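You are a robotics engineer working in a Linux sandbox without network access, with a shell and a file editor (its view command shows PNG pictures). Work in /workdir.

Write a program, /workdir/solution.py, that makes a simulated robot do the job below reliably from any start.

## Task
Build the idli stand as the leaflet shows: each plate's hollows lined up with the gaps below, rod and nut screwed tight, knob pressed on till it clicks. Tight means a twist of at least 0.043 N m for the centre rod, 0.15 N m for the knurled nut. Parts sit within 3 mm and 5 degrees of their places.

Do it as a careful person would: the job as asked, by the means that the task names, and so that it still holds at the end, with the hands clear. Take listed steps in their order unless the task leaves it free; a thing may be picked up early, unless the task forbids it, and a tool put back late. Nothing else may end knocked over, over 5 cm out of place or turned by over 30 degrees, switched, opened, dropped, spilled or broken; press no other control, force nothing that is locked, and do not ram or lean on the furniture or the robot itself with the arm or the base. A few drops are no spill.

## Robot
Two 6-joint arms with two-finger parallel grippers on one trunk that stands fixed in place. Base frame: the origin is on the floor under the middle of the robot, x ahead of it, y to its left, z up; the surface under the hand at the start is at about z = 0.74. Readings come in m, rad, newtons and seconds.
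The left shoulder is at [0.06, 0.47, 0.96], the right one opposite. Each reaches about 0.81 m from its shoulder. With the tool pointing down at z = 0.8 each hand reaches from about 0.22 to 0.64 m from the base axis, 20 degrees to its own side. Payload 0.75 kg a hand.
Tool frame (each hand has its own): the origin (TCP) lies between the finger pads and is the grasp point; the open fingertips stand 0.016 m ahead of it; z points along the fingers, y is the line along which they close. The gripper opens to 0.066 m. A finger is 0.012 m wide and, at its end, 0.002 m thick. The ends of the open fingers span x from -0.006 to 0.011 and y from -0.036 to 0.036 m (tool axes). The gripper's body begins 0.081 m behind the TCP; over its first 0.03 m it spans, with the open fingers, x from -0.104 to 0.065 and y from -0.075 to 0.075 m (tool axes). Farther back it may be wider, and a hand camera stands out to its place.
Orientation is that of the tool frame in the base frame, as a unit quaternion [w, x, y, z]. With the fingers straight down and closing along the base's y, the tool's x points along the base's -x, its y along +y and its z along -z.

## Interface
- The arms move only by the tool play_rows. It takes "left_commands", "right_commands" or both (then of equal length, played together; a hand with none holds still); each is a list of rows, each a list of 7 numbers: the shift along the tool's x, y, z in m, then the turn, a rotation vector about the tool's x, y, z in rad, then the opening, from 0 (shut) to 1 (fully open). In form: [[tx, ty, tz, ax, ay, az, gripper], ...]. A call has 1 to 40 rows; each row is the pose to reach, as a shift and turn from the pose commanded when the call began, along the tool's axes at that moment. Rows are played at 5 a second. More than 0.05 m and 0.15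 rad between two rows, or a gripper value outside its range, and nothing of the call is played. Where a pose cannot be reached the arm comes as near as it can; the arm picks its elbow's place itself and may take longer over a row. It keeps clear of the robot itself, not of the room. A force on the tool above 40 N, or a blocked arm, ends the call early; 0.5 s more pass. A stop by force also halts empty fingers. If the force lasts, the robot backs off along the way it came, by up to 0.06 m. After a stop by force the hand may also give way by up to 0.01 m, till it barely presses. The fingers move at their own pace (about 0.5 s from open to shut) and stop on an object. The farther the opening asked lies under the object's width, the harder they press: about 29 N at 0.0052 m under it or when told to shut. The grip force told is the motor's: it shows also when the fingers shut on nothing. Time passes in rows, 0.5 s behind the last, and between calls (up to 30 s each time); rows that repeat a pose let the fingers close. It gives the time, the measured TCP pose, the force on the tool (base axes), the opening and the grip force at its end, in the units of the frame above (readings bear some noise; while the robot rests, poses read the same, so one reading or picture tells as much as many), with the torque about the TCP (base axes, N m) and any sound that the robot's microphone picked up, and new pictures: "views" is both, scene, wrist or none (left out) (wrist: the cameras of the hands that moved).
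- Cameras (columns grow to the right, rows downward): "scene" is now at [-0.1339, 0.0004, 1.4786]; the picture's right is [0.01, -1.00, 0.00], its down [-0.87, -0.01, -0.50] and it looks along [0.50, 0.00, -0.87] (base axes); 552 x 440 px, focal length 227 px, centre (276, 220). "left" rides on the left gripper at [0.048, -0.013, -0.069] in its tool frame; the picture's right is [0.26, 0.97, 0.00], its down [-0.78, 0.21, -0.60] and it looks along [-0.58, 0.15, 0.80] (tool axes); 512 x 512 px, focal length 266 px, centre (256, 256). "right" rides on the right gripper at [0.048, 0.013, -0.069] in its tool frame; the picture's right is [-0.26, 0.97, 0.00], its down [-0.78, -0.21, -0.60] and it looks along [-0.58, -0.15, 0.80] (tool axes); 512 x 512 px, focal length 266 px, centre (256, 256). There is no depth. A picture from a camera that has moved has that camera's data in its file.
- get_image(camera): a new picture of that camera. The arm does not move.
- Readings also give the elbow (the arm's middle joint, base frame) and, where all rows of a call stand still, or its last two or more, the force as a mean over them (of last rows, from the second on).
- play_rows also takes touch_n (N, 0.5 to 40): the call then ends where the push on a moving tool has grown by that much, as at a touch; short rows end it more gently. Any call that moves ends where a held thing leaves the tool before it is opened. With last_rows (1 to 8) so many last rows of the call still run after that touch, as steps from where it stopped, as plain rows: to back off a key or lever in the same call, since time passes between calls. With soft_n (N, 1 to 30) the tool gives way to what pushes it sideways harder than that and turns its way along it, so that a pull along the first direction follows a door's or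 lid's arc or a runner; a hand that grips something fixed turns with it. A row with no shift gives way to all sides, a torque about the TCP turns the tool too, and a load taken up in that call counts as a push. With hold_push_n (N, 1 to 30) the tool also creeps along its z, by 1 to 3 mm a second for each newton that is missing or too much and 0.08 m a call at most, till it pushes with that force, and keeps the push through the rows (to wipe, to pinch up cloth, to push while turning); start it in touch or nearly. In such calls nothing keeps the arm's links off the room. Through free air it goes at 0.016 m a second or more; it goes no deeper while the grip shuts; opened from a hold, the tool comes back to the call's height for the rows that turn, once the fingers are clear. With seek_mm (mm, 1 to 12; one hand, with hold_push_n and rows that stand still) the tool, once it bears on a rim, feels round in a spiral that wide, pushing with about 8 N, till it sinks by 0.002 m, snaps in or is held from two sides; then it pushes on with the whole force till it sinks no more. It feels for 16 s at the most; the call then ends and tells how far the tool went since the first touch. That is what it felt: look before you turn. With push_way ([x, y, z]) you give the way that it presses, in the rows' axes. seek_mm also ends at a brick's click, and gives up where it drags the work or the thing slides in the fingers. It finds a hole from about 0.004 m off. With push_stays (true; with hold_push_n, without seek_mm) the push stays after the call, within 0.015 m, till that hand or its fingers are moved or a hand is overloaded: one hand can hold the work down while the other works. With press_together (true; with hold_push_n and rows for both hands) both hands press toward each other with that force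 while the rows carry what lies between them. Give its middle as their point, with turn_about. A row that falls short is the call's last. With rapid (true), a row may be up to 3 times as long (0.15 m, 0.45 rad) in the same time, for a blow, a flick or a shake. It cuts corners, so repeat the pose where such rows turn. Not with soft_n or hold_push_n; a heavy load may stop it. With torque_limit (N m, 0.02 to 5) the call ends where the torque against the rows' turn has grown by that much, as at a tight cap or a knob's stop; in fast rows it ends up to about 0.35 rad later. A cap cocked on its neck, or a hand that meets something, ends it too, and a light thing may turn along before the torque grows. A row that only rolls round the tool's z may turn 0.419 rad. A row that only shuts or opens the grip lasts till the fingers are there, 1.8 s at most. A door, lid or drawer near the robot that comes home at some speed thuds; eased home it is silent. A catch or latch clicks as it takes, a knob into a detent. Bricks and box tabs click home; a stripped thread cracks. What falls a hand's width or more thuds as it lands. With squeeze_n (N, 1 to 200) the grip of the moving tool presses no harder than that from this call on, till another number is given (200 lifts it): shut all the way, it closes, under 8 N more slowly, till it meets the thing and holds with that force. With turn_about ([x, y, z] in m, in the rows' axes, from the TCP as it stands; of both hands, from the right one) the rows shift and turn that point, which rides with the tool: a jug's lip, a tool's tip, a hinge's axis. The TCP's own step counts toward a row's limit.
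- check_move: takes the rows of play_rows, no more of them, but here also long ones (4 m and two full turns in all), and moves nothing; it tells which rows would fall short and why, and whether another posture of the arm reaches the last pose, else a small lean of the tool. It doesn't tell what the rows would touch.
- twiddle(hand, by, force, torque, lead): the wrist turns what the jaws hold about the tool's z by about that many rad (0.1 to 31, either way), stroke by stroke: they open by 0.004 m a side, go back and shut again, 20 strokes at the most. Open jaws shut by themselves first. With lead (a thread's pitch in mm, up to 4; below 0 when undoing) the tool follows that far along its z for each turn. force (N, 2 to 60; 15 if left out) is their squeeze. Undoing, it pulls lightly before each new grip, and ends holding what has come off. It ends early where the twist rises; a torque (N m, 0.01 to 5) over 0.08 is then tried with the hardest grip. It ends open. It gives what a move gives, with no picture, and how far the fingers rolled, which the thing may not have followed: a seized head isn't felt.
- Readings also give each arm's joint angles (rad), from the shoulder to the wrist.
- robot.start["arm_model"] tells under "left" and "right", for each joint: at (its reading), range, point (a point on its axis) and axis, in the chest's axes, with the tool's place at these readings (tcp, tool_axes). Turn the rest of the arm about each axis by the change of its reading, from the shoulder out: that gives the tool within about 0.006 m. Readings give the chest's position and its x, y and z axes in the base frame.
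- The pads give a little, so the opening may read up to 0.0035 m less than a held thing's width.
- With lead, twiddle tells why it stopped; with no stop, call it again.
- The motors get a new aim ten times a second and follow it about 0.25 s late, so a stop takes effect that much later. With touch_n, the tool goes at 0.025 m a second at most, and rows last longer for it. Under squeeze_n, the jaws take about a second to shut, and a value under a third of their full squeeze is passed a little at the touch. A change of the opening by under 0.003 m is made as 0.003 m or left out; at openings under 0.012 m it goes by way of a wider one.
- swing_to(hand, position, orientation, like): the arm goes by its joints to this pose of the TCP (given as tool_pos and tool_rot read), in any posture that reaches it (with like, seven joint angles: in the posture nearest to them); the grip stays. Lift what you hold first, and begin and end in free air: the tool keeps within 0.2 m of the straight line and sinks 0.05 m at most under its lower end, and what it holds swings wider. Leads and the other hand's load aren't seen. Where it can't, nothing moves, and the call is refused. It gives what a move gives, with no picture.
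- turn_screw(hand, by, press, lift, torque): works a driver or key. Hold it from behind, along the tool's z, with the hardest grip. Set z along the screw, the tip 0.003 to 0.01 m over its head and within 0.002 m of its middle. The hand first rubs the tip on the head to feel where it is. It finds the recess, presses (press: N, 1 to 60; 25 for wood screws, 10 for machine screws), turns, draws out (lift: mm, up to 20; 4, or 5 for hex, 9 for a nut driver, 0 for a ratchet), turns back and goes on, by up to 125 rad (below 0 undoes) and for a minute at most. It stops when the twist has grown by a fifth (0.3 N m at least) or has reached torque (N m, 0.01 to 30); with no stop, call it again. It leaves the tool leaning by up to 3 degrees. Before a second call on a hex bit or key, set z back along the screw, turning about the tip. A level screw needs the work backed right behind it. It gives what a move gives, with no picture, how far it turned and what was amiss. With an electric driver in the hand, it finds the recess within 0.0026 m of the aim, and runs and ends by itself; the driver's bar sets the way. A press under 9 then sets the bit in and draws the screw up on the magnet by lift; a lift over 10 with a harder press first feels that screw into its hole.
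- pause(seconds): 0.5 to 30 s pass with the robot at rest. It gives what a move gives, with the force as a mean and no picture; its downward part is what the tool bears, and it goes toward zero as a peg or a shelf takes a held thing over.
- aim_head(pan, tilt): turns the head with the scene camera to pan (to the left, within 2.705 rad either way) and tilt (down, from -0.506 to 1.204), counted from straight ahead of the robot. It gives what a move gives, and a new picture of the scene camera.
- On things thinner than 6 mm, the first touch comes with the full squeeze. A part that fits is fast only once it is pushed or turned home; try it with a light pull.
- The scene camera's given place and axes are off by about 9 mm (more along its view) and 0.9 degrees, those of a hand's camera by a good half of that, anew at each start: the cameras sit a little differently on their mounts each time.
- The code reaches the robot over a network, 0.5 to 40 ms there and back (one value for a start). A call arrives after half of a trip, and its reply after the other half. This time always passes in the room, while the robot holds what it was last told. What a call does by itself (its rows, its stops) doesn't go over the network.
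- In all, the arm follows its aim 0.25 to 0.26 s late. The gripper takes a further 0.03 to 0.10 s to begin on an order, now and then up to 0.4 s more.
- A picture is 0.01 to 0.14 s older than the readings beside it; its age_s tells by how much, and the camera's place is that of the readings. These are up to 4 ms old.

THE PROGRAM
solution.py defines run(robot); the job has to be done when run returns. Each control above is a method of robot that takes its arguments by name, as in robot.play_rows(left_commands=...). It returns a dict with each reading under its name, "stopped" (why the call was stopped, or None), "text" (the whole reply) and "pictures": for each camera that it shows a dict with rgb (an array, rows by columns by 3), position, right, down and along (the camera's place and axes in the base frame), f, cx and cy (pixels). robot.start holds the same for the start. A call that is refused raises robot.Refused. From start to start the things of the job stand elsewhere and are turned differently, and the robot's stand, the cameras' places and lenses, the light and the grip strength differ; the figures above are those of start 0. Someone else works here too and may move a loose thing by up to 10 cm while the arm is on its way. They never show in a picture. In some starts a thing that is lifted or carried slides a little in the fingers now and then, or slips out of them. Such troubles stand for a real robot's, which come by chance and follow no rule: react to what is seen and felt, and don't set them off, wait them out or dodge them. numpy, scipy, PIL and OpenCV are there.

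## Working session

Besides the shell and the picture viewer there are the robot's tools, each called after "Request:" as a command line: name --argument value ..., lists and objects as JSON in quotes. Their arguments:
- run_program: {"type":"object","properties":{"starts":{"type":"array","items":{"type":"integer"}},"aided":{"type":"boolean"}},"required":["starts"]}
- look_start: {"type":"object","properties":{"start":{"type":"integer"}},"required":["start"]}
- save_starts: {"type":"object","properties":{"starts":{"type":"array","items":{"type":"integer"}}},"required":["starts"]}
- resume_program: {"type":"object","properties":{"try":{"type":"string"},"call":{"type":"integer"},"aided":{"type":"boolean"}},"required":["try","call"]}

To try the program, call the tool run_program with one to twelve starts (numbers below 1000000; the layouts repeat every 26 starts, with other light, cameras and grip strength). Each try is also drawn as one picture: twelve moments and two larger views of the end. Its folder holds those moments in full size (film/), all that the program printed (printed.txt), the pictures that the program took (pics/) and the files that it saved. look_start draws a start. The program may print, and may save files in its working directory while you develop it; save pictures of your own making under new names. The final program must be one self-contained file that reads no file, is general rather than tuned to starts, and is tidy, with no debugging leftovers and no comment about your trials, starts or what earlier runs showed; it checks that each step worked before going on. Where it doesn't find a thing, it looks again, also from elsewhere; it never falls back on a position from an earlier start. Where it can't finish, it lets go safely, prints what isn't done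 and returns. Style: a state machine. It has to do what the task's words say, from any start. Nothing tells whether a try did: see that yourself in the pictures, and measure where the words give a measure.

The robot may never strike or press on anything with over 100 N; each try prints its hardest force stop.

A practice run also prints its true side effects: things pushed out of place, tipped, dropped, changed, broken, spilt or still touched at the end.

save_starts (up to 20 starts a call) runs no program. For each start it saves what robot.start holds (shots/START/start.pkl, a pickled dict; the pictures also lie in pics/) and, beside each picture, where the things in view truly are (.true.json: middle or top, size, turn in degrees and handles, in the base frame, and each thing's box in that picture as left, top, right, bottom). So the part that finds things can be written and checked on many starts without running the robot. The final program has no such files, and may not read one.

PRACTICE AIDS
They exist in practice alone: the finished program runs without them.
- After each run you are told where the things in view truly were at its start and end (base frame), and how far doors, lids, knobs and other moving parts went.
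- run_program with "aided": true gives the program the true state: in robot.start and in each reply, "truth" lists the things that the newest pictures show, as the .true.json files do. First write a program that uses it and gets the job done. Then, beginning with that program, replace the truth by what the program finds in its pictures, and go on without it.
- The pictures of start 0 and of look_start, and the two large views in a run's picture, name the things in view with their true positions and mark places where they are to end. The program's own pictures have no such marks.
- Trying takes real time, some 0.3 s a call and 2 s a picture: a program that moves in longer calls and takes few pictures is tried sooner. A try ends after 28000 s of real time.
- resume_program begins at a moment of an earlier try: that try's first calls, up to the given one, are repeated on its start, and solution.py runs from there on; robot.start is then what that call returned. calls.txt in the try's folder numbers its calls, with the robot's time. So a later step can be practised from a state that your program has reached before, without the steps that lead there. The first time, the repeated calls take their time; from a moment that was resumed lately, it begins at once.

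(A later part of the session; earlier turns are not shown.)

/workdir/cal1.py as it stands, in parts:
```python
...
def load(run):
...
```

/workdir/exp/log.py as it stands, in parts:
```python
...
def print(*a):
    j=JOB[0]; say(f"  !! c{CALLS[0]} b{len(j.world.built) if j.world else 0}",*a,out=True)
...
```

```bash
cd /workdir && cat src/00_head.py src/35_parts.py src/37_fit.py src/38_find.py
```

```text
"""Builds the idli stand of the leaflet with two soft-jointed arms."""
import contextlib
import copy
import functools
import itertools
from dataclasses import dataclass
from enum import Enum, auto

import cv2
import numpy as np
from scipy import ndimage
from scipy.optimize import least_squares
from scipy.spatial.transform import Rotation

MM = 1e-3
DEG = np.pi / 180
UP = np.array([0.0, 0.0, 1.0])
SIDES = ("left", "right")


# ------------------------------------------------------------------- parts

def ring(count):
    """Level unit vectors, evenly spread."""
    angles = (np.arange(count) + 0.5) * 2 * np.pi / count
    return np.c_[np.cos(angles), np.sin(angles), np.zeros(count)]


def edge_rows(points, first, second, length, crease=True, hole=False):
    """Edge points, each with the normals of the two faces that meet there and the length it stands for."""
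    rows = np.zeros((len(points), 12))
    rows[:, :3], rows[:, 3:6], rows[:, 6:9], rows[:, 9:] = points * MM, first, second, (length, crease, hole)
    return rows


def turned_edges(profile, sides=True):
    """The edges of a turned part; its profile (radius, z in mm) runs from the hole's top round to its bottom."""
    profile = np.array(profile, float)
    normals = unit(np.diff(profile, axis=0)[:, ::-1] * [-1, 1])
    normals = np.vstack([[-1, 0], normals, [-1, 0]])
    rows = []
    for k, (r, z) in enumerate(profile):
        face, other = (normals[k], normals[k + 1]) if k else (normals[1], normals[0])
        last = k == len(profile) - 1
        if r > 0 and (k == 0 or last or face[0] * other[1] - face[1] * other[0] < 0):
            out = ring(int(8 * np.sqrt(r)))
            rows.append(edge_rows(out * r + UP * z, out * face[0] + UP * face[1], out * other[0] + UP * other[1],
                                  2 * np.pi * r / len(out), hole=k == 0 or last))
        if sides and not last and other[0] > 0.9 and k:
            out, half = ring(20), rot_z(np.pi / 20)
            for t in (0.2, 0.5, 0.8):
                r1, z1 = profile[k] + t * (profile[k + 1] - profile[k])
                rows.append(edge_rows(out * r1 * 1.005 + UP * z1, out @ half, out @ half.T,
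                                      (z - profile[k + 1, 1]) / 3, crease=False))
    return np.vstack(rows)


def thrice(rows):
    """The same edges at every third of a turn."""
    return np.vstack([np.c_[(rows[:, :9].reshape(-1, 3) @ rot_z(a).T).reshape(-1, 9), rows[:, 9:]]
                      for a in np.arange(3) * 120 * DEG])


def rim_edges(radius, z, count, hole=False, length=None):
    """The rim of a face that looks up."""
    out = ring(count)
    return edge_rows(out * radius + UP * z, UP, -out if hole else out, length or 2 * np.pi * radius / count, hole=hole)


def plate_edges():
    """The rim, the hub, the hollows and the steam holes between them."""
    holes = np.vstack([[0, 0, 0], ring(6) * 8]) + [-52, 0, -4.7]
    dots = [edge_rows(centre + ring(4) * 1.4, UP, -ring(4), 2.5, hole=True) for centre in holes]
    hollow = edge_rows(ring(26) * 26.5 + [40.5, 0, -4.5], UP, unit(UP - 0.02 * ring(26)), 6.4)
    return np.vstack([rim_edges(4.2, 5.6, 12, hole=True), rim_edges(11, 5.6, 20),
                      rim_edges(74, -3.4, 54, length=3.5), thrice(np.vstack(dots + [hollow]))])


def foot_edges():
    """The top edges of the hub and the legs."""
    leg = [edge_rows(np.array([[x, side * 10, -7.3] for x in range(20, 67, 5)]), UP, [0, side, 0], 5.0) for side in (-1, 1)]
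    leg.append(edge_rows(np.array([[68, y, -7.3] for y in (-7.5, -2.5, 2.5, 7.5)]), UP, [1, 0, 0], 5.0))
    return np.vstack([rim_edges(3.9, 6, 12, hole=True), rim_edges(12.2, 6, 24), thrice(np.vstack(leg))])


def rod_edges():
    """The shaft and the collar."""
    shaft = [turned_edges([(0, z), (4, z), (4, z - 38), (0, z - 38)]) for z in (22, -16, -54, -92)]
    return np.vstack([rows[rows[:, 10] == 0] for rows in shaft] + [turned_edges([(0, -130), (9.5, -130), (9.5, -142), (0, -142)])])


@dataclass(frozen=True, eq=False)
class Kind:
    """A sort of part. Its origin is the middle of the cylinder that the fingers hold."""
    name: str
    finish: str              # steel, dull steel, brass, black or wood
    edges: np.ndarray
    radius: float            # of that cylinder
    below: float             # from the origin down to the face that seats on the stand
    above: float             # from the origin up to the top
    rest: float              # height of the origin over what the part stands on
    extent: float            # radius of the whole part
    period: float = 0.0      # turn after which it looks the same; 0 if round
    two_ways: bool = False   # fits either way up


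FOOT = Kind("foot", "steel", foot_edges(), 12 * MM, 22 * MM, 6 * MM, 22 * MM, 70 * MM, 120 * DEG)
PLATE = Kind("plate", "steel", plate_edges(), 11 * MM, 7 * MM, 6 * MM, 18 * MM, 73 * MM, 120 * DEG)
ROD = Kind("rod", "steel", rod_edges(), 4 * MM, 150 * MM, 35 * MM, 150 * MM, 10 * MM)
COLLAR = Kind("collar", "steel", ROD.edges, 9.5 * MM, 6 * MM, 6 * MM, 6 * MM, 10 * MM)
SOCKET = Kind("socket", "wood", turned_edges([(9.7, 9), (18.1, 9), (18.1, -9), (0, -9)]),
              18 * MM, 9 * MM, 9 * MM, 9 * MM, 18 * MM)
SLEEVE = Kind("sleeve", "brass", turned_edges([(4.2, 7.4), (7.9, 7.4), (7.9, -7.4), (4.2, -7.4)]),
              8 * MM, 7.5 * MM, 7.5 * MM, 7.5 * MM, 8 * MM, two_ways=True)
WASHER = Kind("washer", "dull steel", turned_edges([(4.5, 1), (11, 1), (11, -1), (4.5, -1)], False),
              11 * MM, 1 * MM, 1 * MM, 1 * MM, 11 * MM, two_ways=True)
NUT = Kind("nut", "steel", turned_edges([(4, 4.7), (14, 4.7), (14, -4), (8, -4), (8, -7.5), (4, -7.5)], False),
           14 * MM, 7.5 * MM, 4.5 * MM, 7.5 * MM, 14 * MM)
KNOB = Kind("knob", "black", turned_edges([(0, 7), (12, 7), (15, 4), (15, -4.5), (8.6, -6.5), (8.6, -20.5), (3, -20.5)]),
            15 * MM, 20.5 * MM, 6.5 * MM, 20.5 * MM, 15 * MM)


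class Part:
    """One thing and its pose; the frame's z is its axis, its x points to a leg or a hollow."""

    def __init__(self, kind, pos, rot=None):
        self.kind, self.pos, self.rot = kind, np.array(pos, float), np.eye(3) if rot is None else rot
        self.score = self.match = 0.0        # how well it showed when last seen: in mm of edge, and out of 1

    @property
    def axis(self):
        return self.rot[:, 2]

    @property
    def yaw(self):
        return bearing(self.rot[:, 0])

    @property
    def fallen(self):
        """Whether this is the rod, lying on its side."""
        return self.kind is ROD and self.axis[2] < 0.9

    def spheres(self):
        """Spheres (x, y, z, radius) that fill the part, in its own frame."""
        if self.kind is PLATE:
            sheet = np.vstack([ring(24) * 0.063, ring(14) * 0.044, ring(8) * 0.024]) - 0.008 * UP
            return np.vstack([np.c_[sheet, [0.012] * 46], [0, 0, -0.004, 0.012]])
        if self.kind is FOOT:
            legs = [[*(r * heading(a)[:2]), -0.015, 0.012] for r in (0.022, 0.035, 0.048, 0.06) for a in np.arange(3) * 120 * DEG]
            return np.array(legs + [[0, 0, -0.005, 0.013]])
        if self.kind is ROD:
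            return np.array([[0, 0, z, 0.007] for z in np.linspace(-0.143, 0.03, 13)])
        return np.array([[0, 0, 0, self.kind.radius + 2 * MM]])

    def columns(self):
        """Upright cylinders (x, y, radius, top) that cover the part."""
        if self.kind is ROD and not self.fallen:
            return np.array([[*self.pos[:2], 0.006, self.pos[2] + ROD.above]])
        spheres = self.spheres()
        centres = self.pos + spheres[:, :3] @ self.rot.T
        rise = 0.3 if self.kind in (PLATE, FOOT) else 1.0
        tops = centres[:, 2] + spheres[:, 3] * np.r_[[rise] * (len(spheres) - 1), 0.9]
        return np.c_[centres[:, :2], spheres[:, 3], tops]


LEAFLET_TOP, PEG_TOP = 1.03, 0.764


class World:
    """The board and what lies about on it."""

    def __init__(self, board):
        self.board = board
        self.loose = []                      # parts that lie about
        self.built = []                      # parts of the stand, from the foot up
        self.posts = np.zeros((0, 4))        # the leaflet, the pegs and the rod's socket, as columns
        self.front = 0.0                     # x of the table's front edge
        self.mishaps = []                    # poses of grasps that went wrong

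    def inside(self, points):
        """How far these points lie within the board's edge."""
        local = (points[..., :2] - self.board[:2]) @ rot_z(self.board[2])[:2, :2]
        return (FELT_HALF + 4 * MM - np.abs(local)).min(-1)

    def outward(self, point):
        """The way out over the board's nearest edge."""
        return min((heading(self.board[2] + a * DEG) for a in (0, 90, 180, 270)), key=lambda way: self.inside(point + way * MM))

    def floor(self, points):
        return np.where(self.inside(points) > 0, BOARD_Z, TABLE_Z)

    def resting(self, kind, place, rot):
        """Such a part at this place, let down till it touches the board or the table."""
        if kind.period:
            return Part(kind, at_height(place, self.floor(place) + kind.rest), rot)
        points = kind.edges[:, :3] @ rot.T + at_height(place, 0)
        return Part(kind, at_height(place, (self.floor(points) - points[:, 2]).max()), rot)

    def widest(self):
        """The topmost wide part of the stand."""
        return [part for part in self.built if part.kind.period][-1]

    def columns(self, ignore=()):
        return np.vstack([self.posts] + [p.columns() for p in self.loose + self.built if p not in ignore])

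    def misgiving(self, pos, rot):
        """How much a grasp is like those that went wrong."""
        return sum(max(2 - 2 * np.linalg.norm(vector_of(failed.T @ rot)), 0)
                   for place, failed in self.mishaps if np.linalg.norm(place - pos) < 0.03)

    def room(self, spheres, columns):
        """The least distance of these spheres from the table and the columns."""
        centres, radii = spheres[:, :3], spheres[:, 3]
        board = np.hypot(np.minimum(self.inside(centres) + 3 * MM, 0), np.maximum(centres[:, 2] - BOARD_Z, 0))
        floor = np.minimum(board, centres[:, 2] - TABLE_Z)
        aside = np.maximum(flat(centres[:, None, :2] - columns[:, :2]) - columns[:, 2], 0)
        things = np.hypot(aside, np.maximum(centres[:, 2:] - columns[:, 3], 0)).min(1, initial=1.0)
        return float((np.minimum(floor, things) - radii).min())


# ---------------------------------------------------- fitting parts to views

RANDOM = np.random.default_rng(0)
LEAST_MATCH = 0.1                            # a part that matches less is not there


def ramp(value, zero, one):
    return np.clip((value - zero) / (one - zero), 0, 1)


def layers(view, finish):
    """Three maps of a picture: how much it looks like this finish, its brightness, and where it is unhidden."""
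    if finish not in view.maps:
        colours = cv2.GaussianBlur(view.colours(), (0, 0), 0.7) / FELT_COLOUR[1]
        red, green, blue = np.moveaxis(colours, 2, 0)
        most = colours.max(2)
        grey = ramp((most - colours.min(2)) / (most + 0.1), 0.27, 0.12)
        likeness = {"steel": lambda: np.maximum(grey * ramp(most, 0.55, 1.0), view.rgb.min(2) > 240),
                    "dull steel": lambda: np.maximum(grey * ramp(most, 0.25, 0.45), view.rgb.min(2) > 240),
                    "black": lambda: np.maximum(grey * ramp(most, 2.0, 1.4), ramp(most, 0.55, 0.35)),
                    "brass": lambda: ramp((blue + 0.05) / (green + 0.05), 0.66, 0.52),
                    "wood": lambda: ramp((red - green) / (red + green + 0.1), -0.08, 0.08)
                    * ramp((blue + 0.05) / (green + 0.05), 0.5, 0.62) * (1 - grey)}[finish]()
        clear = np.zeros(most.shape)
        clear[2:-2, 2:-2] = ~view.hidden[2:-2, 2:-2]
        view.maps[finish] = np.dstack([likeness, colours.mean(2), clear]).astype(np.float32)
    return view.maps[finish]


def outline(kind, view, positions, rots):
    """A part's edges in a picture, for many poses: pixels, normals, visible lengths and steps in likeness.

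    Bare steel shows its own colour only where it mirrors what is above it.
    """
    edges = kind.edges
    points, first, second = edges[:, :3], edges[:, 3:6], edges[:, 6:9]
    crease, hole = edges[:, 10] > 0, edges[:, 11] > 0
    eye = np.einsum("pji,pj->pi", rots, view.pos - positions)
    sight = unit(eye[:, None] - points)
    facing = [(sight * normal).sum(2) for normal in (first, second)]
    seen = [facing[0] > 0.03, (facing[1] > 0.03) & ~hole]
    shows = np.where(crease, seen[0] | seen[1], seen[0] ^ seen[1])
    slim = np.where(hole, facing[0], np.where(seen[0] & seen[1], np.minimum(*facing), 1))
    if kind in (NUT, KNOB):
        reach = -points[:, 2] / np.where(np.abs(sight[..., 2]) > 1e-6, sight[..., 2], 1e-6)
        shows &= (reach < 0) | (flat(points + sight * reach[..., None]) > kind.radius - 0.5 * MM)
    if "steel" in kind.finish:
        up = view.up @ rots
        rise = np.einsum("pni,pi->pn", sight, up)
        seen = [s * ramp(2 * f * (up @ n.T) - rise, -0.1, 0.2) for s, f, n in zip(seen, facing, (first, second))]
    across = np.cross(unit(np.cross(first, second)), sight)
    to_camera = view.axes @ rots
    local = (points - eye[:, None]) @ to_camera.transpose(0, 2, 1)
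    level = local[..., :2] / np.maximum(local[..., 2:], 1e-3)
    turned = across @ to_camera.transpose(0, 2, 1)
    normals = unit(turned[..., :2] - level * turned[..., 2:])
    lengths = shows * ramp(slim, 0.1, 0.3) * edges[:, 9] * np.linalg.norm(across, axis=2)
    pixels = view.centre + view.f * level
    if view.board is not None:
        lengths *= 1 - (positions[:, 2:] + rots[:, 2] @ points.T < BOARD_Z - 1 * MM) * sample(view.board, pixels)
    return pixels, normals, lengths, seen[0] * 1.0 - seen[1]


def scores(kind, views, positions, rots, reach):
    """For many poses, the length of edge that the pictures bear out, and the most that they could."""
    gained, possible = np.zeros(len(positions)), np.zeros(len(positions))
    for view, first in itertools.product(views, range(0, len(positions), 150)):
        batch = slice(first, first + 150)
        pixels, normals, lengths, steps = outline(kind, view, positions[batch], rots[batch])
        gap = normals * max(1.2, reach * view.f / np.linalg.norm(positions[0] - view.pos))
        inner, outer = (sample(layers(view, kind.finish), pixels + sign * gap) for sign in (-1, 1))
        lengths = lengths * inner[..., 2] * outer[..., 2]
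        contrast = np.abs(inner[..., 1] - outer[..., 1]) / (inner[..., 1] + outer[..., 1] + 0.2)
        worth = steps * (inner[..., 0] - outer[..., 0]) - view.toll * np.abs(steps) + 0.6 * contrast / (contrast + 0.1) - 0.2
        gained[batch] += (lengths * worth).sum(1)
        possible[batch] += (lengths * (0.75 * np.abs(steps) + 0.3)).sum(1)
    return gained, possible


def moved(positions, rots, changes):
    """Poses after shifts, tips about the base's x and y, and turns about their own axes."""
    tips, turns = (Rotation.from_rotvec(changes[:, 3:] * which).as_matrix() for which in ([1, 1, 0], [0, 0, 1]))
    return positions + changes[:, :3], tips @ rots @ turns


def search(guesses, views, spread, count=400):
    """The best pose within about this spread of one of the guesses."""
    kind, spread = guesses[0].kind, np.asarray(spread, float)
    positions, rots = np.array([g.pos for g in guesses]), np.array([g.rot for g in guesses])
    picks = np.arange(count) % len(guesses)
    changes = RANDOM.uniform(-1, 1, (count, 6)) * spread * (np.arange(count) >= len(guesses))[:, None]
    step = np.minimum(spread / 2, [2.5 * MM] * 3 + [0.2, 0.2, 0.06])
    for reach, keep in zip(np.array([2.2, 1.8, 1.5, 1.2, 1.0, 0.8, 0.6, 0.5]) * MM, (24, 16, 12, 10, 8, 6, 4, 1)):
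        positions, rots = moved(positions[picks], rots[picks], changes)
        best = np.argsort(-scores(kind, views, positions, rots, reach)[0])[:keep]
        picks = np.tile(best, 120 // keep)
        changes = RANDOM.normal(size=(len(picks), 6)) * step * (reach / (2.2 * MM)) ** 1.3
        changes[:keep] = 0
    return rated(Part(kind, positions[best[0]], rots[best[0]]), views)


def rated(part, views):
    (gained, _), (roughly, possible) = (scores(part.kind, views, part.pos[None], part.rot[None], reach * MM) for reach in (0.6, 1))
    part.score, part.match = gained[0], roughly[0] / max(possible[0], 40.0)
    return part


def polish(part, views, doubt, prior=None):
    """Fit the part's edges to a fraction of a pixel; doubt says how far it may leave the prior pose."""
    kind, prior, doubt = part.kind, prior or part, np.maximum(doubt, 1e-6)
    tip = np.cross(prior.axis, part.axis)
    change = np.r_[part.pos - prior.pos, tip[:2], vector_of((rot_of(tip) @ prior.rot).T @ part.rot)[2]]
    change = change * (doubt > 1e-6)
    nudges = np.vstack([np.zeros(6), np.eye(6) * 1e-5])
    for reach in (2.0, 1.5, 1.0):
        rows, misses, weights = [], [], []
        for view in views:
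            pixels, normals, lengths, steps = outline(kind, view, *moved(prior.pos, prior.rot, change + nudges))
            image = layers(view, kind.finish)
            inner, outer = (sample(image, pixels[0] + sign * 2 * normals[0]) for sign in (-1, 1))
            way = normals[0] * np.where(outer[:, 1] > inner[:, 1], 1, -1)[:, None]
            offsets, slopes = rising_edges(image[..., 1].copy(), pixels[0], way, reach)
            strength = np.clip(slopes / (inner[:, 1] + outer[:, 1] + 0.2) / 0.05, 0, 1)
            rows.append(((pixels[1:] - pixels[0]) * way).sum(2).T / 1e-5)
            misses.append(offsets)
            weights.append(np.minimum(lengths[0], 1) * inner[:, 2] * outer[:, 2] * strength ** 2
                           * (0.3 + 0.7 * np.abs(steps[0])))
        rows, misses, weights, step = np.vstack(rows), np.concatenate(misses), np.concatenate(weights), np.zeros(6)
        for _ in range(4):
            weighted = rows.T * weights / (1 + ((misses - rows @ step) / (0.4 * reach)) ** 2)
            step = np.linalg.solve(weighted @ rows + np.diag(doubt ** -2), weighted @ misses - change / doubt ** 2)
        change = change + step
    positions, rots = moved(prior.pos, prior.rot, change[None])
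    return rated(Part(kind, positions[0], rots[0]), views)


# ------------------------------------------------------------ finding parts

CELL = 2 * MM
LYING = [rot_z(a) @ rot_y(tilt) for tilt in np.arange(30, 151, 30) * DEG for a in np.arange(12) * 30 * DEG]
ROLLING = [rot_z(a) @ rot_y(np.pi / 2) for a in np.arange(0, 180, 5) * DEG]
UPSIDE_DOWN = rot_y(np.pi)
TURNS = [rot_z(a) for a in np.arange(0, 120, 5) * DEG]
GREY = (WASHER, NUT, KNOB)                   # these take a close look to tell apart


class Map:
    """The table from above, put together from pictures."""
    CORNER = np.array([-0.23, -0.54])

    def __init__(self, world, views):
        self.world, self.layers, self.axes = world, {}, rot_z(world.board[2])[:2, :2]
        level = (np.moveaxis(np.mgrid[:280, :540], 0, 2) * CELL + self.CORNER) @ self.axes.T + world.board[:2]
        self.points = np.dstack([level, world.floor(level) + 12 * MM]).astype(np.float32)
        self.sources = [(view, view.project(self.points).astype(np.float32),
                         np.float32((view.pos[2] - BOARD_Z) / ((view.pos - self.points) ** 2).sum(2))) for view in views]

    def likeness(self, finish):
        if finish not in self.layers:
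            total, weights = 0.0, 1e-3
            for view, pixels, weight in self.sources:
                seen = sample(layers(view, finish), pixels)
                view.maps.clear()
                total, weights = total + weight * seen[..., 2] * seen[..., 0], weights + weight * seen[..., 2]
            self.layers[finish] = (total / weights).astype(np.float32)
        return self.layers[finish]

    def uncovered(self, columns, margin=3 * MM):
        free = np.ones(self.points.shape[:2], np.uint8)
        cells = ((columns[:, :2] - self.world.board[:2]) @ self.axes - self.CORNER) / CELL
        for (row, column), radius in zip(cells, (columns[:, 2] + margin) / CELL):
            cv2.circle(free, (round(column), round(row)), round(radius), 0, -1)
        return free > 0

    def spots(self, likeness, within, circles, count, least, turns=(0.0,)):
        """Up to count places, each with a turn, where this footprint of circles stands out."""
        grid = np.moveaxis(np.mgrid[-42:43, -42:43], 0, 2) * CELL
        ratings = []
        for turn in turns:
            centres = circles[:, :2] @ rot_z(turn - self.world.board[2])[:2, :2].T
            distance = (flat(grid[:, :, None] - centres) - circles[:, 2]).min(2)
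            inside, around = distance < -2 * MM, np.abs(distance - 5 * MM) < 2.5 * MM
            ratings.append(cv2.filter2D(likeness.astype(np.float32), -1, inside / inside.sum() - around / around.sum()))
        rating, found = np.max(ratings, axis=0) * within, []
        while len(found) < count and rating.max() > least:
            cell = np.unravel_index(rating.argmax(), rating.shape)
            found.append((self.points[cell].astype(float), turns[np.argmax([r[cell] for r in ratings])]))
            rating[flat(self.points - self.points[cell]) < 1.3 * (flat(circles) + circles[:, 2]).max() + 3 * MM] = 0
        return found

    def sightings(self, kind, count):
        """What looks like a part of this kind and is not a known thing."""
        world, ahead = self.world, self.points[..., 0]
        likeness = np.maximum(self.likeness("steel"), self.likeness("black")) if kind in GREY else self.likeness(kind.finish)
        likeness = likeness * self.uncovered(world.columns(), 4 * MM) * (ahead > world.front - 0.02 * (kind is SLEEVE))
        within = world.inside(self.points) > 0.02 if kind is SOCKET else ahead < world.board[0] + 0.24
        circles = np.array([[0, 0, kind.extent + 2 * MM]]) if kind is not FOOT else Part(kind, UP).columns()
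        turns = np.arange(0, 120, 8) * DEG if kind is FOOT else (0.0,)
        found = self.spots(likeness, within, circles, count, 0.3 if kind.period else 0.15, turns)
        return [world.resting(kind, place, rot_z(turn)) for place, turn in found]

    def bars(self):
        """The poses in which the rod may lie, going by the long streaks of steel."""
        likeness = self.likeness("steel") * self.uncovered(self.world.columns(), 4 * MM)
        within = np.abs(self.points[..., 0] - self.world.board[0]) < 0.24
        streak = np.array([[x, 0, 6 * MM] for x in np.arange(-0.04, 0.041, 0.004)])
        return [self.world.resting(ROD, place + way * heading(turn), rot_z(turn) @ rot_y(np.sign(way) * 92 * DEG))
                for place, turn in self.spots(likeness, within, streak, 4, 0.08, np.arange(0, 180, 4) * DEG)
                for way in np.arange(-0.1175, 0.12, 0.005)]

    def table_front(self):
        """The x at which the wood begins."""
        wooden = np.median(self.likeness("wood"), axis=1) > 0.5
        return self.points[wooden.argmax(), :, 0].mean() + 2 * MM

    def leaflet(self):
        """Columns along the front of the tall, pale thing behind the board."""
        pale = (self.likeness("steel") > 0.5) & self.uncovered(self.world.columns(), 8 * MM)
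        pale = ndimage.binary_opening(pale & (self.points[..., 0] > self.world.board[0] + FELT_HALF[0]), np.ones((12, 20)))
        fronts = [self.points[strip.argmax(), 8 * k] for k, strip in enumerate(pale.T[::8]) if strip.any()]
        return np.array([[x + 0.02, y, 0.02, LEAFLET_TOP] for x, y, _ in fronts]).reshape(-1, 4)

    def pegs(self):
        """Columns for the small wooden pegs on the felt."""
        free = (self.world.inside(self.points) > 15 * MM) & self.uncovered(self.world.columns(), 7 * MM)
        found = self.spots(self.likeness("wood"), free, np.array([[0, 0, 5 * MM]]), 12, 0.13)
        return np.array([[x, y, 4 * MM, PEG_TOP] for (x, y, _), _ in found]).reshape(-1, 4)


def hide(view, parts, margin=7 * MM):
    """Mark the pixels that these parts cover as hidden."""
    mask = view.hidden.astype(np.uint8)
    for part in parts:
        spheres = part.spheres()
        centres = part.pos + spheres[:, :3] @ part.rot.T
        depths = (centres - view.pos) @ view.axes[2]
        for pixel, depth, radius in zip(view.project(centres), depths, spheres[:, 3] + margin):
            if depth > 0.03:
                cv2.circle(mask, pixel.round().astype(int).tolist(), int(1.3 * view.f * radius / depth) + 2, 1, -1)
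    view.hidden, view.maps = mask > 0, {}


def level_fit(part, view):
    """The foot or a plate as the picture shows it: level, at its known height, near its place and in any turn."""
    view.toll = 0.0
    seen = search([Part(part.kind, part.pos, rot) for rot in TURNS], [view], [0.008, 0.008, 0, 0, 0, 0.05], 2000)
    return polish(seen, [view], [0.003, 0.003, 0.4 * MM, 0, 0, 0.1])


def rod_fit(guesses, views):
    """The rod as it lies on its side, about as one of the guesses does, or else higher up on something."""
    low = search(guesses, views, [0.005, 0.005, 0, 0.1, 0.1, 0], 4000)
    high = search([Part(ROD, low.pos + 15 * MM * UP, low.rot)], views, [0.008, 0.008, 0.007, 0.2, 0.2, 0], 1500)
    return polish(high if high.score > 1.2 * low.score + 3 else low, views, [0.003, 0.003, 0.4 * MM, 0.03, 0.03, 0])


def locate(world, kind, place, views, within=6 * MM):
    """The pose, among all that such a part can lie in about this place, that best explains the views.

    A pose that is less usual has to explain them clearly better.
    """
    for view in views:
        pixels = np.moveaxis(np.indices(view.hidden.shape)[::-1], 0, 2) + 0.5
        view.board = np.float32(world.inside(view.at_level(pixels, BOARD_Z)) > 0)

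    def steady(guesses, count):
        found = search(guesses, views, [within, within, 0, 0, 0, turn / 2], count)
        found = polish(found, views, [0.003, 0.003, 0.4 * MM, 0, 0, turn])
        found.score = search([found], views, [0.001, 0.001, 0.004, 0, 0, 0], 100).score    # blur makes things look nearer
        return found

    def poses(rots):
        return [world.resting(kind, place, rot) for rot in rots]

    turn = 0.1 * (kind.period > 0)
    if kind.period:
        fits = [steady(poses(TURNS), 1500)]
        tipped = search(fits, views, [0.004, 0.004, 0.008, 0.22, 0.22, 0.2], 1500)
    else:
        guesses = poses(TURNS[:1]) + [Part(kind, at_height(place, PEG_TOP - 1 * MM))] * (kind is WASHER)
        rolling = [Part(kind, guesses[0].pos, rot) for rot in ROLLING]
        fits = [steady(guesses, 300)] + ([steady(rolling, 3000)] if kind is SLEEVE else [])
        guesses = {SOCKET: guesses, WASHER: guesses * 4 + poses(LYING[:12])}.get(kind) or poses(LYING + [UPSIDE_DOWN] * 4)
        tipped = search(guesses, views, [within, within, 0.003, 0.25, 0.25, 0], 4000)
    fits.append(polish(tipped, views, [0.003, 0.003, 0.002, 0.1, 0.1, turn]))
    return functools.reduce(lambda best, fit: fit if fit.score > 1.1 * best.score + 3 else best, fits)
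```

```bash
cd /workdir && cat src/50_hands.py; cat lv.py; cat lg.sh
```

```text
# ----------------------------------------------------------------- handling

TIGHT = {ROD: 0.043, NUT: 0.15}              # N m
TWIST_MARGIN = 1.45                          # the twist is read roughly, so this much more is asked for
BEARING = 5.5                                # N; this keeps the foot from turning along
FAST_STEP, SLOW_STEP = 0.4, 0.03             # rad a row; after a stop in fast rows the wrist swings back
STROKE = 2.7                                 # how far the wrist rolls to either side when screwing
TOUCH = 5.5                                  # N; friction alone reads as less while an arm sinks
PAD_GIVE = 1.2 * MM                          # the opening reads this much less than a held part's width
FINGER_END = np.array([9, 0, 16]) * MM       # the corner of the shut fingers that presses


def load_of(hold):
    """Spheres that fill a held part, in the tool frame."""
    spheres = hold.spheres()
    return np.c_[hold.pos + spheres[:, :3] @ hold.rot.T, spheres[:, 3]]


def go_to(arm, world, pos, rot, *holds):
    goal = arm.joints_for(pos, rot)
    if goal is None:
        raise Trouble("a pose is out of reach")
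    travel(arm, world, goal, [sphere for hold in holds for sphere in load_of(hold)])


def look_at(arm, world, target, distance, earlier=None):
    """A close picture of the target: from above, or from well aside of an earlier one."""
    def cost(choice):
        q, ray = choice
        aspect = angle_between(ray, -UP) if earlier is None else abs(angle_between(ray, target - earlier.pos) - 0.7)
        return 2 * aspect + 0.3 * np.abs(q - arm.aim).max() + 0.2 * abs(q[5])

    arm.opening = FULL_OPENING
    for farther in (0.0, 0.05, 0.1):
        for q, _ in sorted(viewpoints(arm, world, target, distance + farther), key=cost)[:8]:
            if route(arm, world, q):
                travel(arm, world, q)
                return arm.look()
    raise Trouble("the %s arm finds no place to look from" % arm.side)


def holds(arm, kind, within=2.5 * MM):
    return abs(arm.gap + PAD_GIVE - 2 * kind.radius) < within


def check_hold(arm, kind, **within):
    if not holds(arm, kind, **within):
        raise Trouble("the %s is not in the fingers" % kind.name)


def close_on(arm, part, pos, rot):
    """Come down on the part with the fingers just wide enough, and shut them; gives the hold.

    A washer that is off its peg is pinched by the fingers' lowest corners, which first feel for the board.
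    """
    arm.opening = opening_for(part.kind)
    flush = part.kind is WASHER and part.pos[2] < BOARD_Z + 3 * MM
    if flush:
        corner = [GRIP[0] - np.clip(rot[2, 0] * 20, -5, 5) * MM, 0, FINGER_END[2] - 1 * MM]
        pos = at_height(part.pos - rot @ corner, pos[2])
    arm.line(pos + 20 * MM * UP, rot, step=0.012)
    arm.settle(pos + 20 * MM * UP, rot, within=(1.5 * MM, 1.5 * MM, 2.5 * MM))
    arm.line(pos + 3 * MM * UP, rot, step=0.007)
    arm.settle(pos + (0.5 + 2.5 * flush) * MM * UP, rot)
    if flush:
        lower(arm, pos - 8 * MM * UP, rot)
        arm.bear_down(1, arm.q)
    arm.grip(0)
    check_hold(arm, part.kind, within=1.7 * MM)
    return hold_of(part, arm.pos, arm.rot)


def tug(arm, kind):
    """Raise the part that the fingers have closed on just a little; it may be caught on something."""
    pos = arm.pos
    arm.line(pos + 20 * MM * UP, arm.rot, step=0.007, free=False)
    if arm.pos[2] - pos[2] < 5 * MM:
        raise Trouble("the %s doesn't come free" % kind.name)


def seen_hold(hold, view, swing=0.0):
    """The hold as this picture of the hand shows it. Now and then a part slides down or pivots between the pads."""
    views, grip = [hand_view(view)], GRIP - hold.pos
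    slide, pivot = (30, 0.1) if hold.kind is ROD else (9, 0.3)
    doubt = np.array([0.5 * MM, 0.2 * MM, 0.5 * MM, 0.005, 0.03, 0.1 * (hold.kind.period > 0)])
    slid = [Part(hold.kind, GRIP - rot_y(angle) @ (grip + hold.axis * way * MM), rot_y(angle) @ hold.rot)
            for way in range(-3, slide + 1) for angle in np.linspace(-pivot, pivot, 21) * (1 + swing / pivot)]
    kept = polish(search([hold], views, doubt * [2, 1, 2, 1, 0.5, 4], 500), views, doubt, hold)
    found = polish(search(slid, views, doubt * [1, 1, 1, 1, 0.4, 3], 3000), views, doubt)
    if found.score > kept.score + 15 and found.match > 3 * LEAST_MATCH:
        return found
    return kept if kept.match > LEAST_MATCH else hold


def on_stand(part, view):
    """Whether the picture bears out that the part is on the stand. The washer shows by hiding the sleeve under it."""
    if part.kind in (SLEEVE, WASHER):
        top = part.pos + part.kind.above * UP + np.vstack([ring(12) * 6 * MM, ring(8) * 4 * MM])
        return (sample(layers(view, "brass"), view.project(top))[:, 0].mean() > 0.15) == (part.kind is SLEEVE)
    return part.kind is not PLATE or level_fit(part, view).match > 0


def between_legs(foot, eye, collar):
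    """The shifts of the hand that show the rod's collar against the felt, not against the foot, the least first."""
    behind = collar + (collar - eye) * (collar[2] - BOARD_Z) / (eye[2] - collar[2])
    spots = [foot.pos + 0.05 * heading(foot.yaw + a * DEG) for a in (60, 180, 300)]
    return sorted((at_height(spot - behind, 0) for spot in spots), key=flat)


def lower(arm, pos, rot, step=2 * MM):
    """Step down till the tool is at this height, steering it after each free step; False if something holds it up."""
    z = arm.pose_at(arm.aim)[0][2]
    stalled = arm.pos[2] - z > 6 * MM
    while arm.pos[2] > pos[2] + 0.5 * MM:
        before, drop = arm.pos[2], np.clip(z - pos[2], 2 * MM, step)
        if before - z > 12 * MM or (stalled and arm.push > TOUCH) or arm.joints_for(at_height(pos, z - drop), rot) is None:
            return False
        z -= drop
        arm.line(at_height(pos, z), rot, step=max(step / 2, 4 * MM), free=False)
        stalled = before - arm.pos[2] < drop / 2
        if not stalled and arm.push < TOUCH:
            arm.learn()
            z = arm.pos[2]
    return True


def work_down(arm, pos, rot, step):
    """Lower a part on the rod; where it sits up on an edge, stir it lightly in widening circles till it slips on."""
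    for radius in np.array([1.0, 1.7, 2.5]) * MM:
        if lower(arm, pos, rot, step):
            return True
        centre = at_height(pos, max(arm.pose_at(arm.aim)[0][2], arm.pos[2] - 4 * MM))
        circle = np.vstack([ring(8) * radius * np.minimum(np.arange(1, 9) / 3, 1)[:, None], np.zeros(3)])
        path = [arm.joints_for(centre + offset, rot) for offset in circle]
        arm.follow([q for q in path if q is not None])
    return lower(arm, pos, rot, step)


def slide_on(arm, pos, rot, rise):
    """Bring the held part over the rod's tip and down to its seat, rise lower; tells whether it got there."""
    for height, step in ((rise + 6 * MM, 5 * MM), (rise - 7 * MM, 3 * MM), (rise - 30 * MM, 6 * MM),
                         (14 * MM, 25 * MM), (3 * MM, 4 * MM)):
        if not work_down(arm, pos + max(height, 3 * MM) * UP, rot, step):
            break
    else:
        lower(arm, pos - 5 * MM * UP, rot, step=3 * MM)
    return -4 * MM < arm.pos[2] - pos[2] < min(10 * MM, rise - 5 * MM)


def aims(count, radius):
    """Offsets for one try after another: none at first, and then all round."""
    return np.vstack([np.zeros(3), ring(count) @ rot_z(RANDOM.uniform(0, 2 * np.pi)) * radius])


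def let_go(arm):
    """Ease off, open the fingers and draw them clear."""
    arm.bear_down(0, arm.q)
    if not arm.opening:
        arm.grip(arm.gap + 16 * MM)
    back = unit(UP - arm.rot[:, 2]) if arm.rot[2, 2] > -0.9 else UP
    for way, distance in ((back, HOVER), (UP, HOVER), (UP, HOVER / 2)):
        path = arm.line_path(arm.aim, arm.pos + way * distance, arm.rot, step=0.012)
        if path:
            arm.follow(path)
            arm.learn()
            return


def from_above(arm, part):
    """The pose in which a stroke on the rod or the nut begins."""
    rot = tool_rot(bearing(part.pos - SHOULDER[arm.side]), 0, -STROKE)
    return part.pos + UP * (GRIP[2] + (8 * MM if part.kind is ROD else 1.5 * MM)), rot


def stroke(arm, part, span, step):
    """Screw the part in by span, bearing down so that the foot stays; gives the turn, and whether it was too tight."""
    arm.settle(*from_above(arm, part))
    arm.grip(0)
    check_hold(arm, part.kind)
    start = arm.rolled
    arm.bear_down(BEARING, arm.q)
    tight = bool(arm.roll(span, step, torque_limit=TIGHT[part.kind] * TWIST_MARGIN)["stopped"])
    arm.bear_down(0, arm.q)
    turn = arm.rolled - start
    arm.grip(2 * part.kind.radius + 10 * MM)
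    arm.roll(-turn)
    return turn, tight


def swivel(arm, centre, span, **options):
    """Swing the tool slowly round an upright axis, the way that screws in, bearing down; gives the turn."""
    start, turns = arm.rot, [rot_z(-angle) for angle in np.arange(1, span / SLOW_STEP) * SLOW_STEP]
    path = [arm.joints_for(centre + turn @ (arm.pos - centre), turn @ arm.rot) for turn in turns]
    arm.bear_down(BEARING, arm.q)
    arm.follow(list(itertools.takewhile(lambda q: q is not None, path)), force=BEARING, **options)
    return vector_of(start @ arm.rot.T)[2]
exec(open('/workdir/dv.py').read())
import io,base64
_s=open('/workdir/exp/log.py').read(); G=globals()
exec(_s[_s.index('def thaw'):_s.index('def after')])
Job.unchecked=None; World.mishaps=[]
class Run:
    def __init__(s,run):
        s.R='/workdir/runs/'+run+'/'; s.D=pickle.load(open(s.R+'log.pkl','rb')); s.E=s.D['views']
        F=[f for f in sorted(glob.glob(s.R+'pics/*.png'),key=lambda f:int(f.split('/')[-1].split('_')[0])) if 'scene' not in f and '/000_' not in f]
        s.F=F[len(F)-len(s.E):]
    def job(s,call): return thaw(s.D['ckpt'][call][1],None)
    def __getitem__(s,n):
        e=s.E[n]; j=thaw(e['job'],None); a=j.arms[SIDES.index(e['side'])]; assert e['side'] in s.F[n]
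        v=View(dict(rgb=cv2.imread(s.F[n])[...,::-1].copy(),f=e['f'],cx=256,cy=256),*a.camera_at(e['q']))
        v.arm,v.q,v.job,v.e,v.gap,v.tag=a,e['q'],j,e,e['gap'],str(n); v.hidden=finger_mask(v,e['gap']); v.tool=a.pose_at(v.q); return v
    def tour(s,first=0):
        j=thaw(s.E[first+16]['job'],None); V=[s[n] for n in range(first,first+16)]
        for v in V: v.arm=j.arms[SIDES.index(v.arm.side)]; v.pos,v.axes=v.arm.camera_at(v.q); v.hidden=finger_mask(v)
        return V
def circ(p,r,z,n=24): return p.pos+(ring(n)*r*MM+UP*z*MM)@p.rot.T
#!/bin/bash
# lg.sh RUN FROMCALL TOCALL : log between two calls
awk -v a=$2 -v b=$3 '/^[0-9]+s call/{c=$3} c>=a&&c<=b' /workdir/runs/$1/log.txt | sed 's/  */ /g; s/\[ /[/g' | cut -c1-${4:-150}
```

```bash
cd /workdir && ./lg.sh 062_start79 660 760 220 | head -90
```

```text
1317s call 661 CHOOSE built 12
 plan right washer [447.2 -85.4 762.5] y-0 m0.89 pitch 0.78 cost 1.8 
1317s call 661 PICK built 12
 pic 78 r
 saw washer [447.3 -85. 763. ] y-0 m0.93 ERR [0.3 1. ] tt0 z[0.762, 0.764]
 pic 79 r
 saw washer [447.4 -85. 762.9] y-0 m0.91 ERR [0.4 1. ] tt0 z[0.762, 0.764]
 settle [0.6 0.9 0.8] 0.2deg push 3 F 5
 settle [-0.4 -0.2 0.2] 0.3deg push -1 F 15
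 grip 0 z774.9 F[-8. -4.8 3.5] Tz0.19 gap20.5 fg31.9
 tug z795.6 push -2
1342s call 671 THREAD built 12
 travel miss [-1.8 -0.3 -6.4]
 pic 80 r
 hold [4.2 0. 12.2] by [-0.4 0. -0.2] [0. -0. 0.] m0.25 ERR [-1.1 0.2] tt4 z[0.975, 0.979]
 lower z975.6 True [-0.5 -0.1 -0.5] 796:1/-2 985:1/2 978:-2/0 975:-1/-2
 lower z962.6 True [-0.9 0.2 -3.5] 974:2/3 973:4/4 970:4/4 965:-1/1 963:1/3 959:-2/3
 lower z945.6 False [-0.3 1.4 12.1] 958:5/6
 lower z945.6 False [1.9 2. 10.9] 957:9/10
 lower z945.6 True [0.2 0.6 -1.9] 947:0/1 946:2/2 944:1/1
 lower z956.6 True [0.2 0.6 -12.9]
 lower z945.6 True [0.2 0.6 -1.9]
 lower z937.6 False [1.4 1.3 6.2] 944:3/2 944:6/5 944:8/8
 grip 36 z944.0 F[3. 5.2 1.4] Tz-0.08 gap35.9 fg0.1
1378s call 695 INSPECT built 13
 pic 81 r
 stand plate [434.6 92.8 908.8] y18 m0.69 ERR [-1.4 -0.2] dy0 tt0 z[0.891, 0.915] mis0.0
1381s call 698 CHOOSE built 13
 plan right nut [623.7 -110.9 752.1] y-20 t112@-177 m0.47 pitch -1.30 cost 4.6 
1381s call 698 PICK built 13
 pic 82 r
 saw nut [620.8 -115.2 753.7] y-28 t101@-177 m0.42 ERR [-5.2 -1.2] tt46 z[0.733, 0.77]
 pic 83 r
 saw nut [622.2 -114.3 751.9] y-13 t108@-179 m0.51 ERR [-3.8 -0.3] tt46 z[0.733, 0.77]
 settle [1. 1.3 -0.3] 0.3deg push -2 F 19
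 settle [0.2 -0.3 0.4] 0.5deg push 1 F 19
 grip 0 z764.1 F[16.4 12.8 -0.9] Tz-0.07 gap26.2 fg31.8
 tug z775.2 push -3
1407s call 715 THREAD built 13
 pic 84 r
 hold [7.6 -0. 10.4] by [0.7 -0. 0.3] [-0. -1.4 0. ] m0.25 ERR [-1.9 0.9] tt153 z[0.968, 0.997]
 lower z965.7 True [-0. -0.7 -2.4] 775:-9/-3 978:-1/2 970:-3/2 967:1/3 967:1/3 963:0/3
 lower z952.7 False [0. 0.2 2. ] 962:1/1 959:0/1 956:-0/3 955:2/3 955:4/6
 lower z952.7 False [0.2 0.5 1.4] 954:5/5 954:7/6
 lower z952.7 False [0.6 1.1 1. ] 954:6/5 954:8/7
 lower z952.7 False [0.2 0.6 1.3] 954:6/6
 travel miss [-2. 1.1 -5.2]
 pic 85 r
 hold [3.4 0.1 11.3] by [-4.2 0.2 0.8] [-0.1 -16.6 0. ] m0.40 ERR [-2.4 0.6] tt154 z[0.965, 0.993]
 lower z966.6 True [0.3 -0.5 -0. ] 973:-2/2 967:-1/3
 lower z953.6 True [-2.3 0.7 -3.2] 965:2/3 960:-1/3 959:2/2 956:2/2 956:3/2 954:3/3 950:-2/3
 lower z946.1 True [-2.1 2. -1.8] 947:1/4 944:-1/3
 lower z957.1 True [-2.1 2. -12.8]
 lower z946.1 True [-2.1 2. -1.8]
 lower z938.1 True [-2.2 1.7 0.3] 943:2/2 942:4/5 940:3/3 939:2/3 938:3/5
 pic 86 r
 hold [3.1 0.2 11.2] by [-0.4 0. -0.1] [-0. -1.5 -0. ] m0.30 ERR [-2.9 0.4] tt171 z[0.977, 0.996]
 lower z966.7 True [0.4 0.7 0.4] 977:-1/3 970:-1/3 970:4/2 967:2/2
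 lower z953.7 False [0.6 0.1 4.7] 968:4/3 965:4/3 961:-1/-6 960:2/2 958:3/5 958:3/4 958:5/4 958:7/4 958:9/6
 lower z953.7 True [0.8 -0.1 -1. ] 954:2/3 953:2/5
 lower z946.2 False [0.5 0.3 1.6] 948:1/5 948:2/5 948:4/5 948:6/6
 lower z946.2 True [0.5 -0.4 -3.2]
 lower z957.2 True [0.5 -0.4 -14.2]
 lower z946.2 True [0.5 -0.4 -3.2]
 lower z938.2 True [0.9 0.1 0.3] 942:1/4 941:3/4 938:2/6
 pic 87 r
 hold [2.8 0.2 11.1] by [-0.3 0. -0.1] [-0. -1.1 -0. ] m0.28 ERR [-2.2 -0.6] tt173 z[0.98, 0.997]
 lower z966.7 True [-0.2 0.2 -1.5] 976:-4/1 973:2/2 968:-0/3 965:-1/2
 lower z953.7 True [0.7 0.4 -3. ] 965:2/3 962:3/2 959:-0/4 959:3/4 958:5/4 951:-1/5
 lower z946.2 False [0.9 0.6 1.6] 948:2/3 948:2/-1 948:4/4 948:6/4 948:8/7
 lower z946.2 False [1.1 0.5 1.2] 948:6/4 947:8/6
 lower z946.2 True [0.7 0.8 -4.7] 942:0/3
 lower z957.2 True [0.7 0.8 -15.7]
 lower z946.2 True [0.7 0.8 -4.7]
 lower z938.2 True [0.4 -0.2 -0.9] 937:-1/3
 !! c811 b13 THREAD: the nut doesn't go down the rod
```

```bash
cd /workdir && cat dv.py | head -60; grep -n "nut" runs/062_start79/log.txt | head -20; ls shots | head -50; cat shots/1/*scene*.true.json 2>/dev/null | python3 -c "
import json,sys
d=json.load(sys.stdin)
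print(type(d))
for t in (d if isinstance(d,list) else d.get('things',d)):
    if 'nut' in str(t): print(t)
"
```

```text
exec(open('/workdir/lib.py').read())
import pickle,glob,sys,time
np.set_printoptions(precision=2,suppress=True,linewidth=170)
KN={'foot':FOOT,'rod':ROD,'plate':PLATE,'sleeve':SLEEVE,'washer':WASHER,'nut':NUT,'knob':KNOB}
import os
def fakearm(side,c):
    a=Arm.__new__(Arm); a.side=side; a.base_error=np.zeros(6); a.note=lambda r:None; a.reply=None; a.opening=a.gap=.066; a.body=np.vstack([[.051,.013*(1 if side=="right" else -1),-.082,.02],HAND_BODY])
    if isinstance(c,dict): a.__dict__.update(c)
    else: a.offsets,a.mount_error,a.mount=c[:3]
    return a
def calof(a): return {k:getattr(a,k) for k in ('offsets','base_error','mount_error','mount','gains')}
def loadv(run,recal=False):
    R=glob.glob('/workdir/runs/'+run+'*/log.pkl')[0][:-7]
    D=pickle.load(open(R+'log.pkl','rb')); out=[]; D['s']=int(R.split('start')[-1][:-1]); D['R']=R
    if os.path.exists(R+'recal.pkl') and not recal: D['cal'],D['board']=pickle.load(open(R+'recal.pkl','rb'))
    D['A']={h:fakearm(h,c) for h,c in D['cal'].items()}
    F=[f for f in sorted(glob.glob(R+'pics/*.png'),key=lambda f:int(f.split('/')[-1].split('_')[0])) if 'scene' not in f and '/000_' not in f]
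    for e in D['views']:
        if e['rgb'] is None: e['rgb']=cv2.imread(F[e['n']])[...,::-1].copy(); assert e['side'] in F[e['n']]
        v=View(dict(rgb=e['rgb'],f=e['f'],cx=256,cy=256),e['pos'],e['axes']); v.tag=e['tag']; v.side=e['side']; v.q=e['q']; v.gap=e['gap']; v.e=e; v.arm=D['A'][v.side]; out.append(v)
    if recal:
        for a in D['A'].values(): a.offsets,a.base_error,a.mount_error=np.zeros((3,6))
        for v in out: v.pos,v.axes=v.arm.camera_at(v.q)
        D['board'],res=calibrate(out[:16],D['board']*[1,1,0]+[.02,-.02,0]); print(run,'miss',round(res,3),D['board']*1e3,*[a.base_error[:5]*1e3 for a in D['A'].values()])
        pickle.dump(({h:calof(a) for h,a in D['A'].items()},D['board']),open(R+'recal.pkl','wb'))
    for v in out:
        if not hasattr(v.arm,'fingers'): v.arm.fingers=finger_mask(v)
        v.pos,v.axes=v.arm.camera_at(v.q); v.hidden=v.arm.fingers; v.tool=v.arm.pose_at(v.q)
    return out,D
def show(v,p,half=None,size=250,label='',**kw):
    px,n,L,st=outline(p.kind,v,p.pos[None],p.rot[None]); px,L,st=px[0],L[0],st[0]
    return crop(v,p.pos,half or p.kind.extent*1.25+.008,size,label or f'{v.tag} {p.match:.2f}',[px[(L>0)&(abs(st)>.5)],px[(L>0)&(abs(st)<=.5)]],**kw)
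def rect(v,c,ex,ey,hw,hh,px,grid=5,label=''):
    a=np.arange(-hw,hw,1/px)+.5/px; b=np.arange(-hh,hh,1/px)+.5/px
    X=np.array(c)+(a[None,:,None]*ex-b[:,None,None]*ey)*1e-3
    im=sample(v.rgb,v.project(X)); im=(255*(im/255.)**.7).astype(np.uint8)[...,::-1].copy()
    for i in range(-(hw//grid)*grid,hw,grid):
        for j in range(-(hh//grid)*grid,hh,grid):
            cv2.circle(im,(int((i+hw)*px),int((j+hh)*px)),1 if (i or j) else 2,(0,0,255) if (i and j) else (0,255,255),-1)
    cv2.putText(im,label,(3,12),0,.45,(0,255,255),1)
    return im
def top(v,c,hw,px,grid=5,label=''): return rect(v,c,np.array([0,-1.,0]),np.array([1.,0,0]),hw,hw,px,grid,label)
def side(v,c,hw,hh,px,grid=5,label=''):
    d=unit(at_height(np.array(c)-v.pos,0)); return rect(v,c,np.cross(d,UP),UP,hw,hh,px,grid,label)
def crop(v,c,half,size=250,label='',pts=(),img=None,gamma=.7):
    u=v.project(np.array(c,float)); h=half*v.f/((np.array(c)-v.pos)@v.axes[2]); k=size/2/h
    src=(255*np.clip(v.colours()/230.,0,1)**gamma) if img is None else img
    M=np.array([[k,0,size/2-k*(u[0]-.5)-.5],[0,k,size/2-k*(u[1]-.5)-.5]])
    im=np.clip(cv2.warpAffine(src.astype(np.float32),M,(size,size),flags=cv2.INTER_CUBIC),0,255).astype(np.uint8)
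    im=(np.dstack([im]*3) if im.ndim==2 else im[...,::-1]).copy()
    for P,col in zip(pts,[(0,0,255),(0,255,255),(255,0,0),(255,0,255)]):
        P=np.asarray(P)
        if not len(P): continue
        for p in ((v.project(P) if P.shape[-1]==3 else P)-u)*k+size/2: cv2.circle(im,(int(p[0]*4-2),int(p[1]*4-2)),3,col,-1,cv2.LINE_AA,2)
    cv2.putText(im,label,(3,12),0,.42,(0,255,255),1); return im
def mont(ims,cols,name='a'):
    H=max(i.shape[0] for i in ims);W=max(i.shape[1] for i in ims); M=np.zeros(((len(ims)+cols-1)//cols*H,min(cols,len(ims))*W,3),np.uint8)
    for k,i in enumerate(ims): M[k//cols*H:k//cols*H+i.shape[0],k%cols*W:k%cols*W+i.shape[1]]=i
    cv2.imwrite('/workdir/view/'+name+'.png',M)
def plot(series,W=380,H=300,label='',lim=None):
39:    found nut [ 623.7 -110.9  752.1] y-20 t112@-177 m0.47
409:    plan right nut [ 623.7 -110.9  752.1] y-20 t112@-177 m0.47 pitch -1.30 cost 4.6 
412:    saw nut [ 620.8 -115.2  753.7] y-28 t101@-177 m0.42  ERR [-5.2 -1.2] tt46 z[0.733, 0.77]
414:    saw nut [ 622.2 -114.3  751.9] y-13 t108@-179 m0.51  ERR [-3.8 -0.3] tt46 z[0.733, 0.77]
456:  !! c811 b13 THREAD: the nut doesn't go down the rod
465:    plan right nut [ 449.7 -229.9  766. ] y30 t90@-150 m0.00 pitch -1.43 cost 4.1 
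471:    saw nut [ 450.3 -227.5  765.4] y-54 t89@30 m0.57  ERR [1.3 2.5] tt90 z[0.746, 0.786]
473:    saw nut [ 449.6 -229.9  769.5] y-110 t96@29 m0.32  ERR [0.6 0.1] tt90 z[0.746, 0.786]
486:  !! c861 b13 THREAD: there is no way to place the nut
495:    plan right nut [ 451.7 -229.   765.9] y30 t90@30 m0.00 pitch 1.04 cost 5.6 
500:    saw nut [ 455.4 -227.9  767.5] y-45 t88@30 m0.62  ERR [2.4 1.1] tt90 z[0.746, 0.786]
502:    saw nut [ 455.2 -227.   764.2] y-60 t90@30 m0.65  ERR [2.2 2. ] tt90 z[0.746, 0.786]
521:    plan right nut [ 455.2 -227.   764.2] y-60 t90@30 m0.65 pitch 1.04 cost 2.7 
0
1
10
100
101
102
103
104
105
106
107
108
109
11
110
111
112
113
114
115
116
117
118
12
13
14
15
16
17
18
19
2
20
21
22
23
24
25
27
3
4
5
6
7
8
9Traceback (most recent call last):
  File "<string>", line 3, in <module>
    d=json.load(sys.stdin)
    return loads(fp.read(),
        cls=cls, object_hook=object_hook,
        parse_float=parse_float, parse_int=parse_int,
        parse_constant=parse_constant, object_pairs_hook=object_pairs_hook, **kw)
    return _default_decoder.decode(s)
           ~~~~~~~~~~~~~~~~~~~~~~~^^^
    obj, end = self.raw_decode(s, idx=_w(s, 0).end())
               ~~~~~~~~~~~~~~~^^^^^^^^^^^^^^^^^^^^^^^
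    raise JSONDecodeError("Expecting value", s, err.value) from None
json.decoder.JSONDecodeError: Expecting value: line 1 column 1 (char 0)
```

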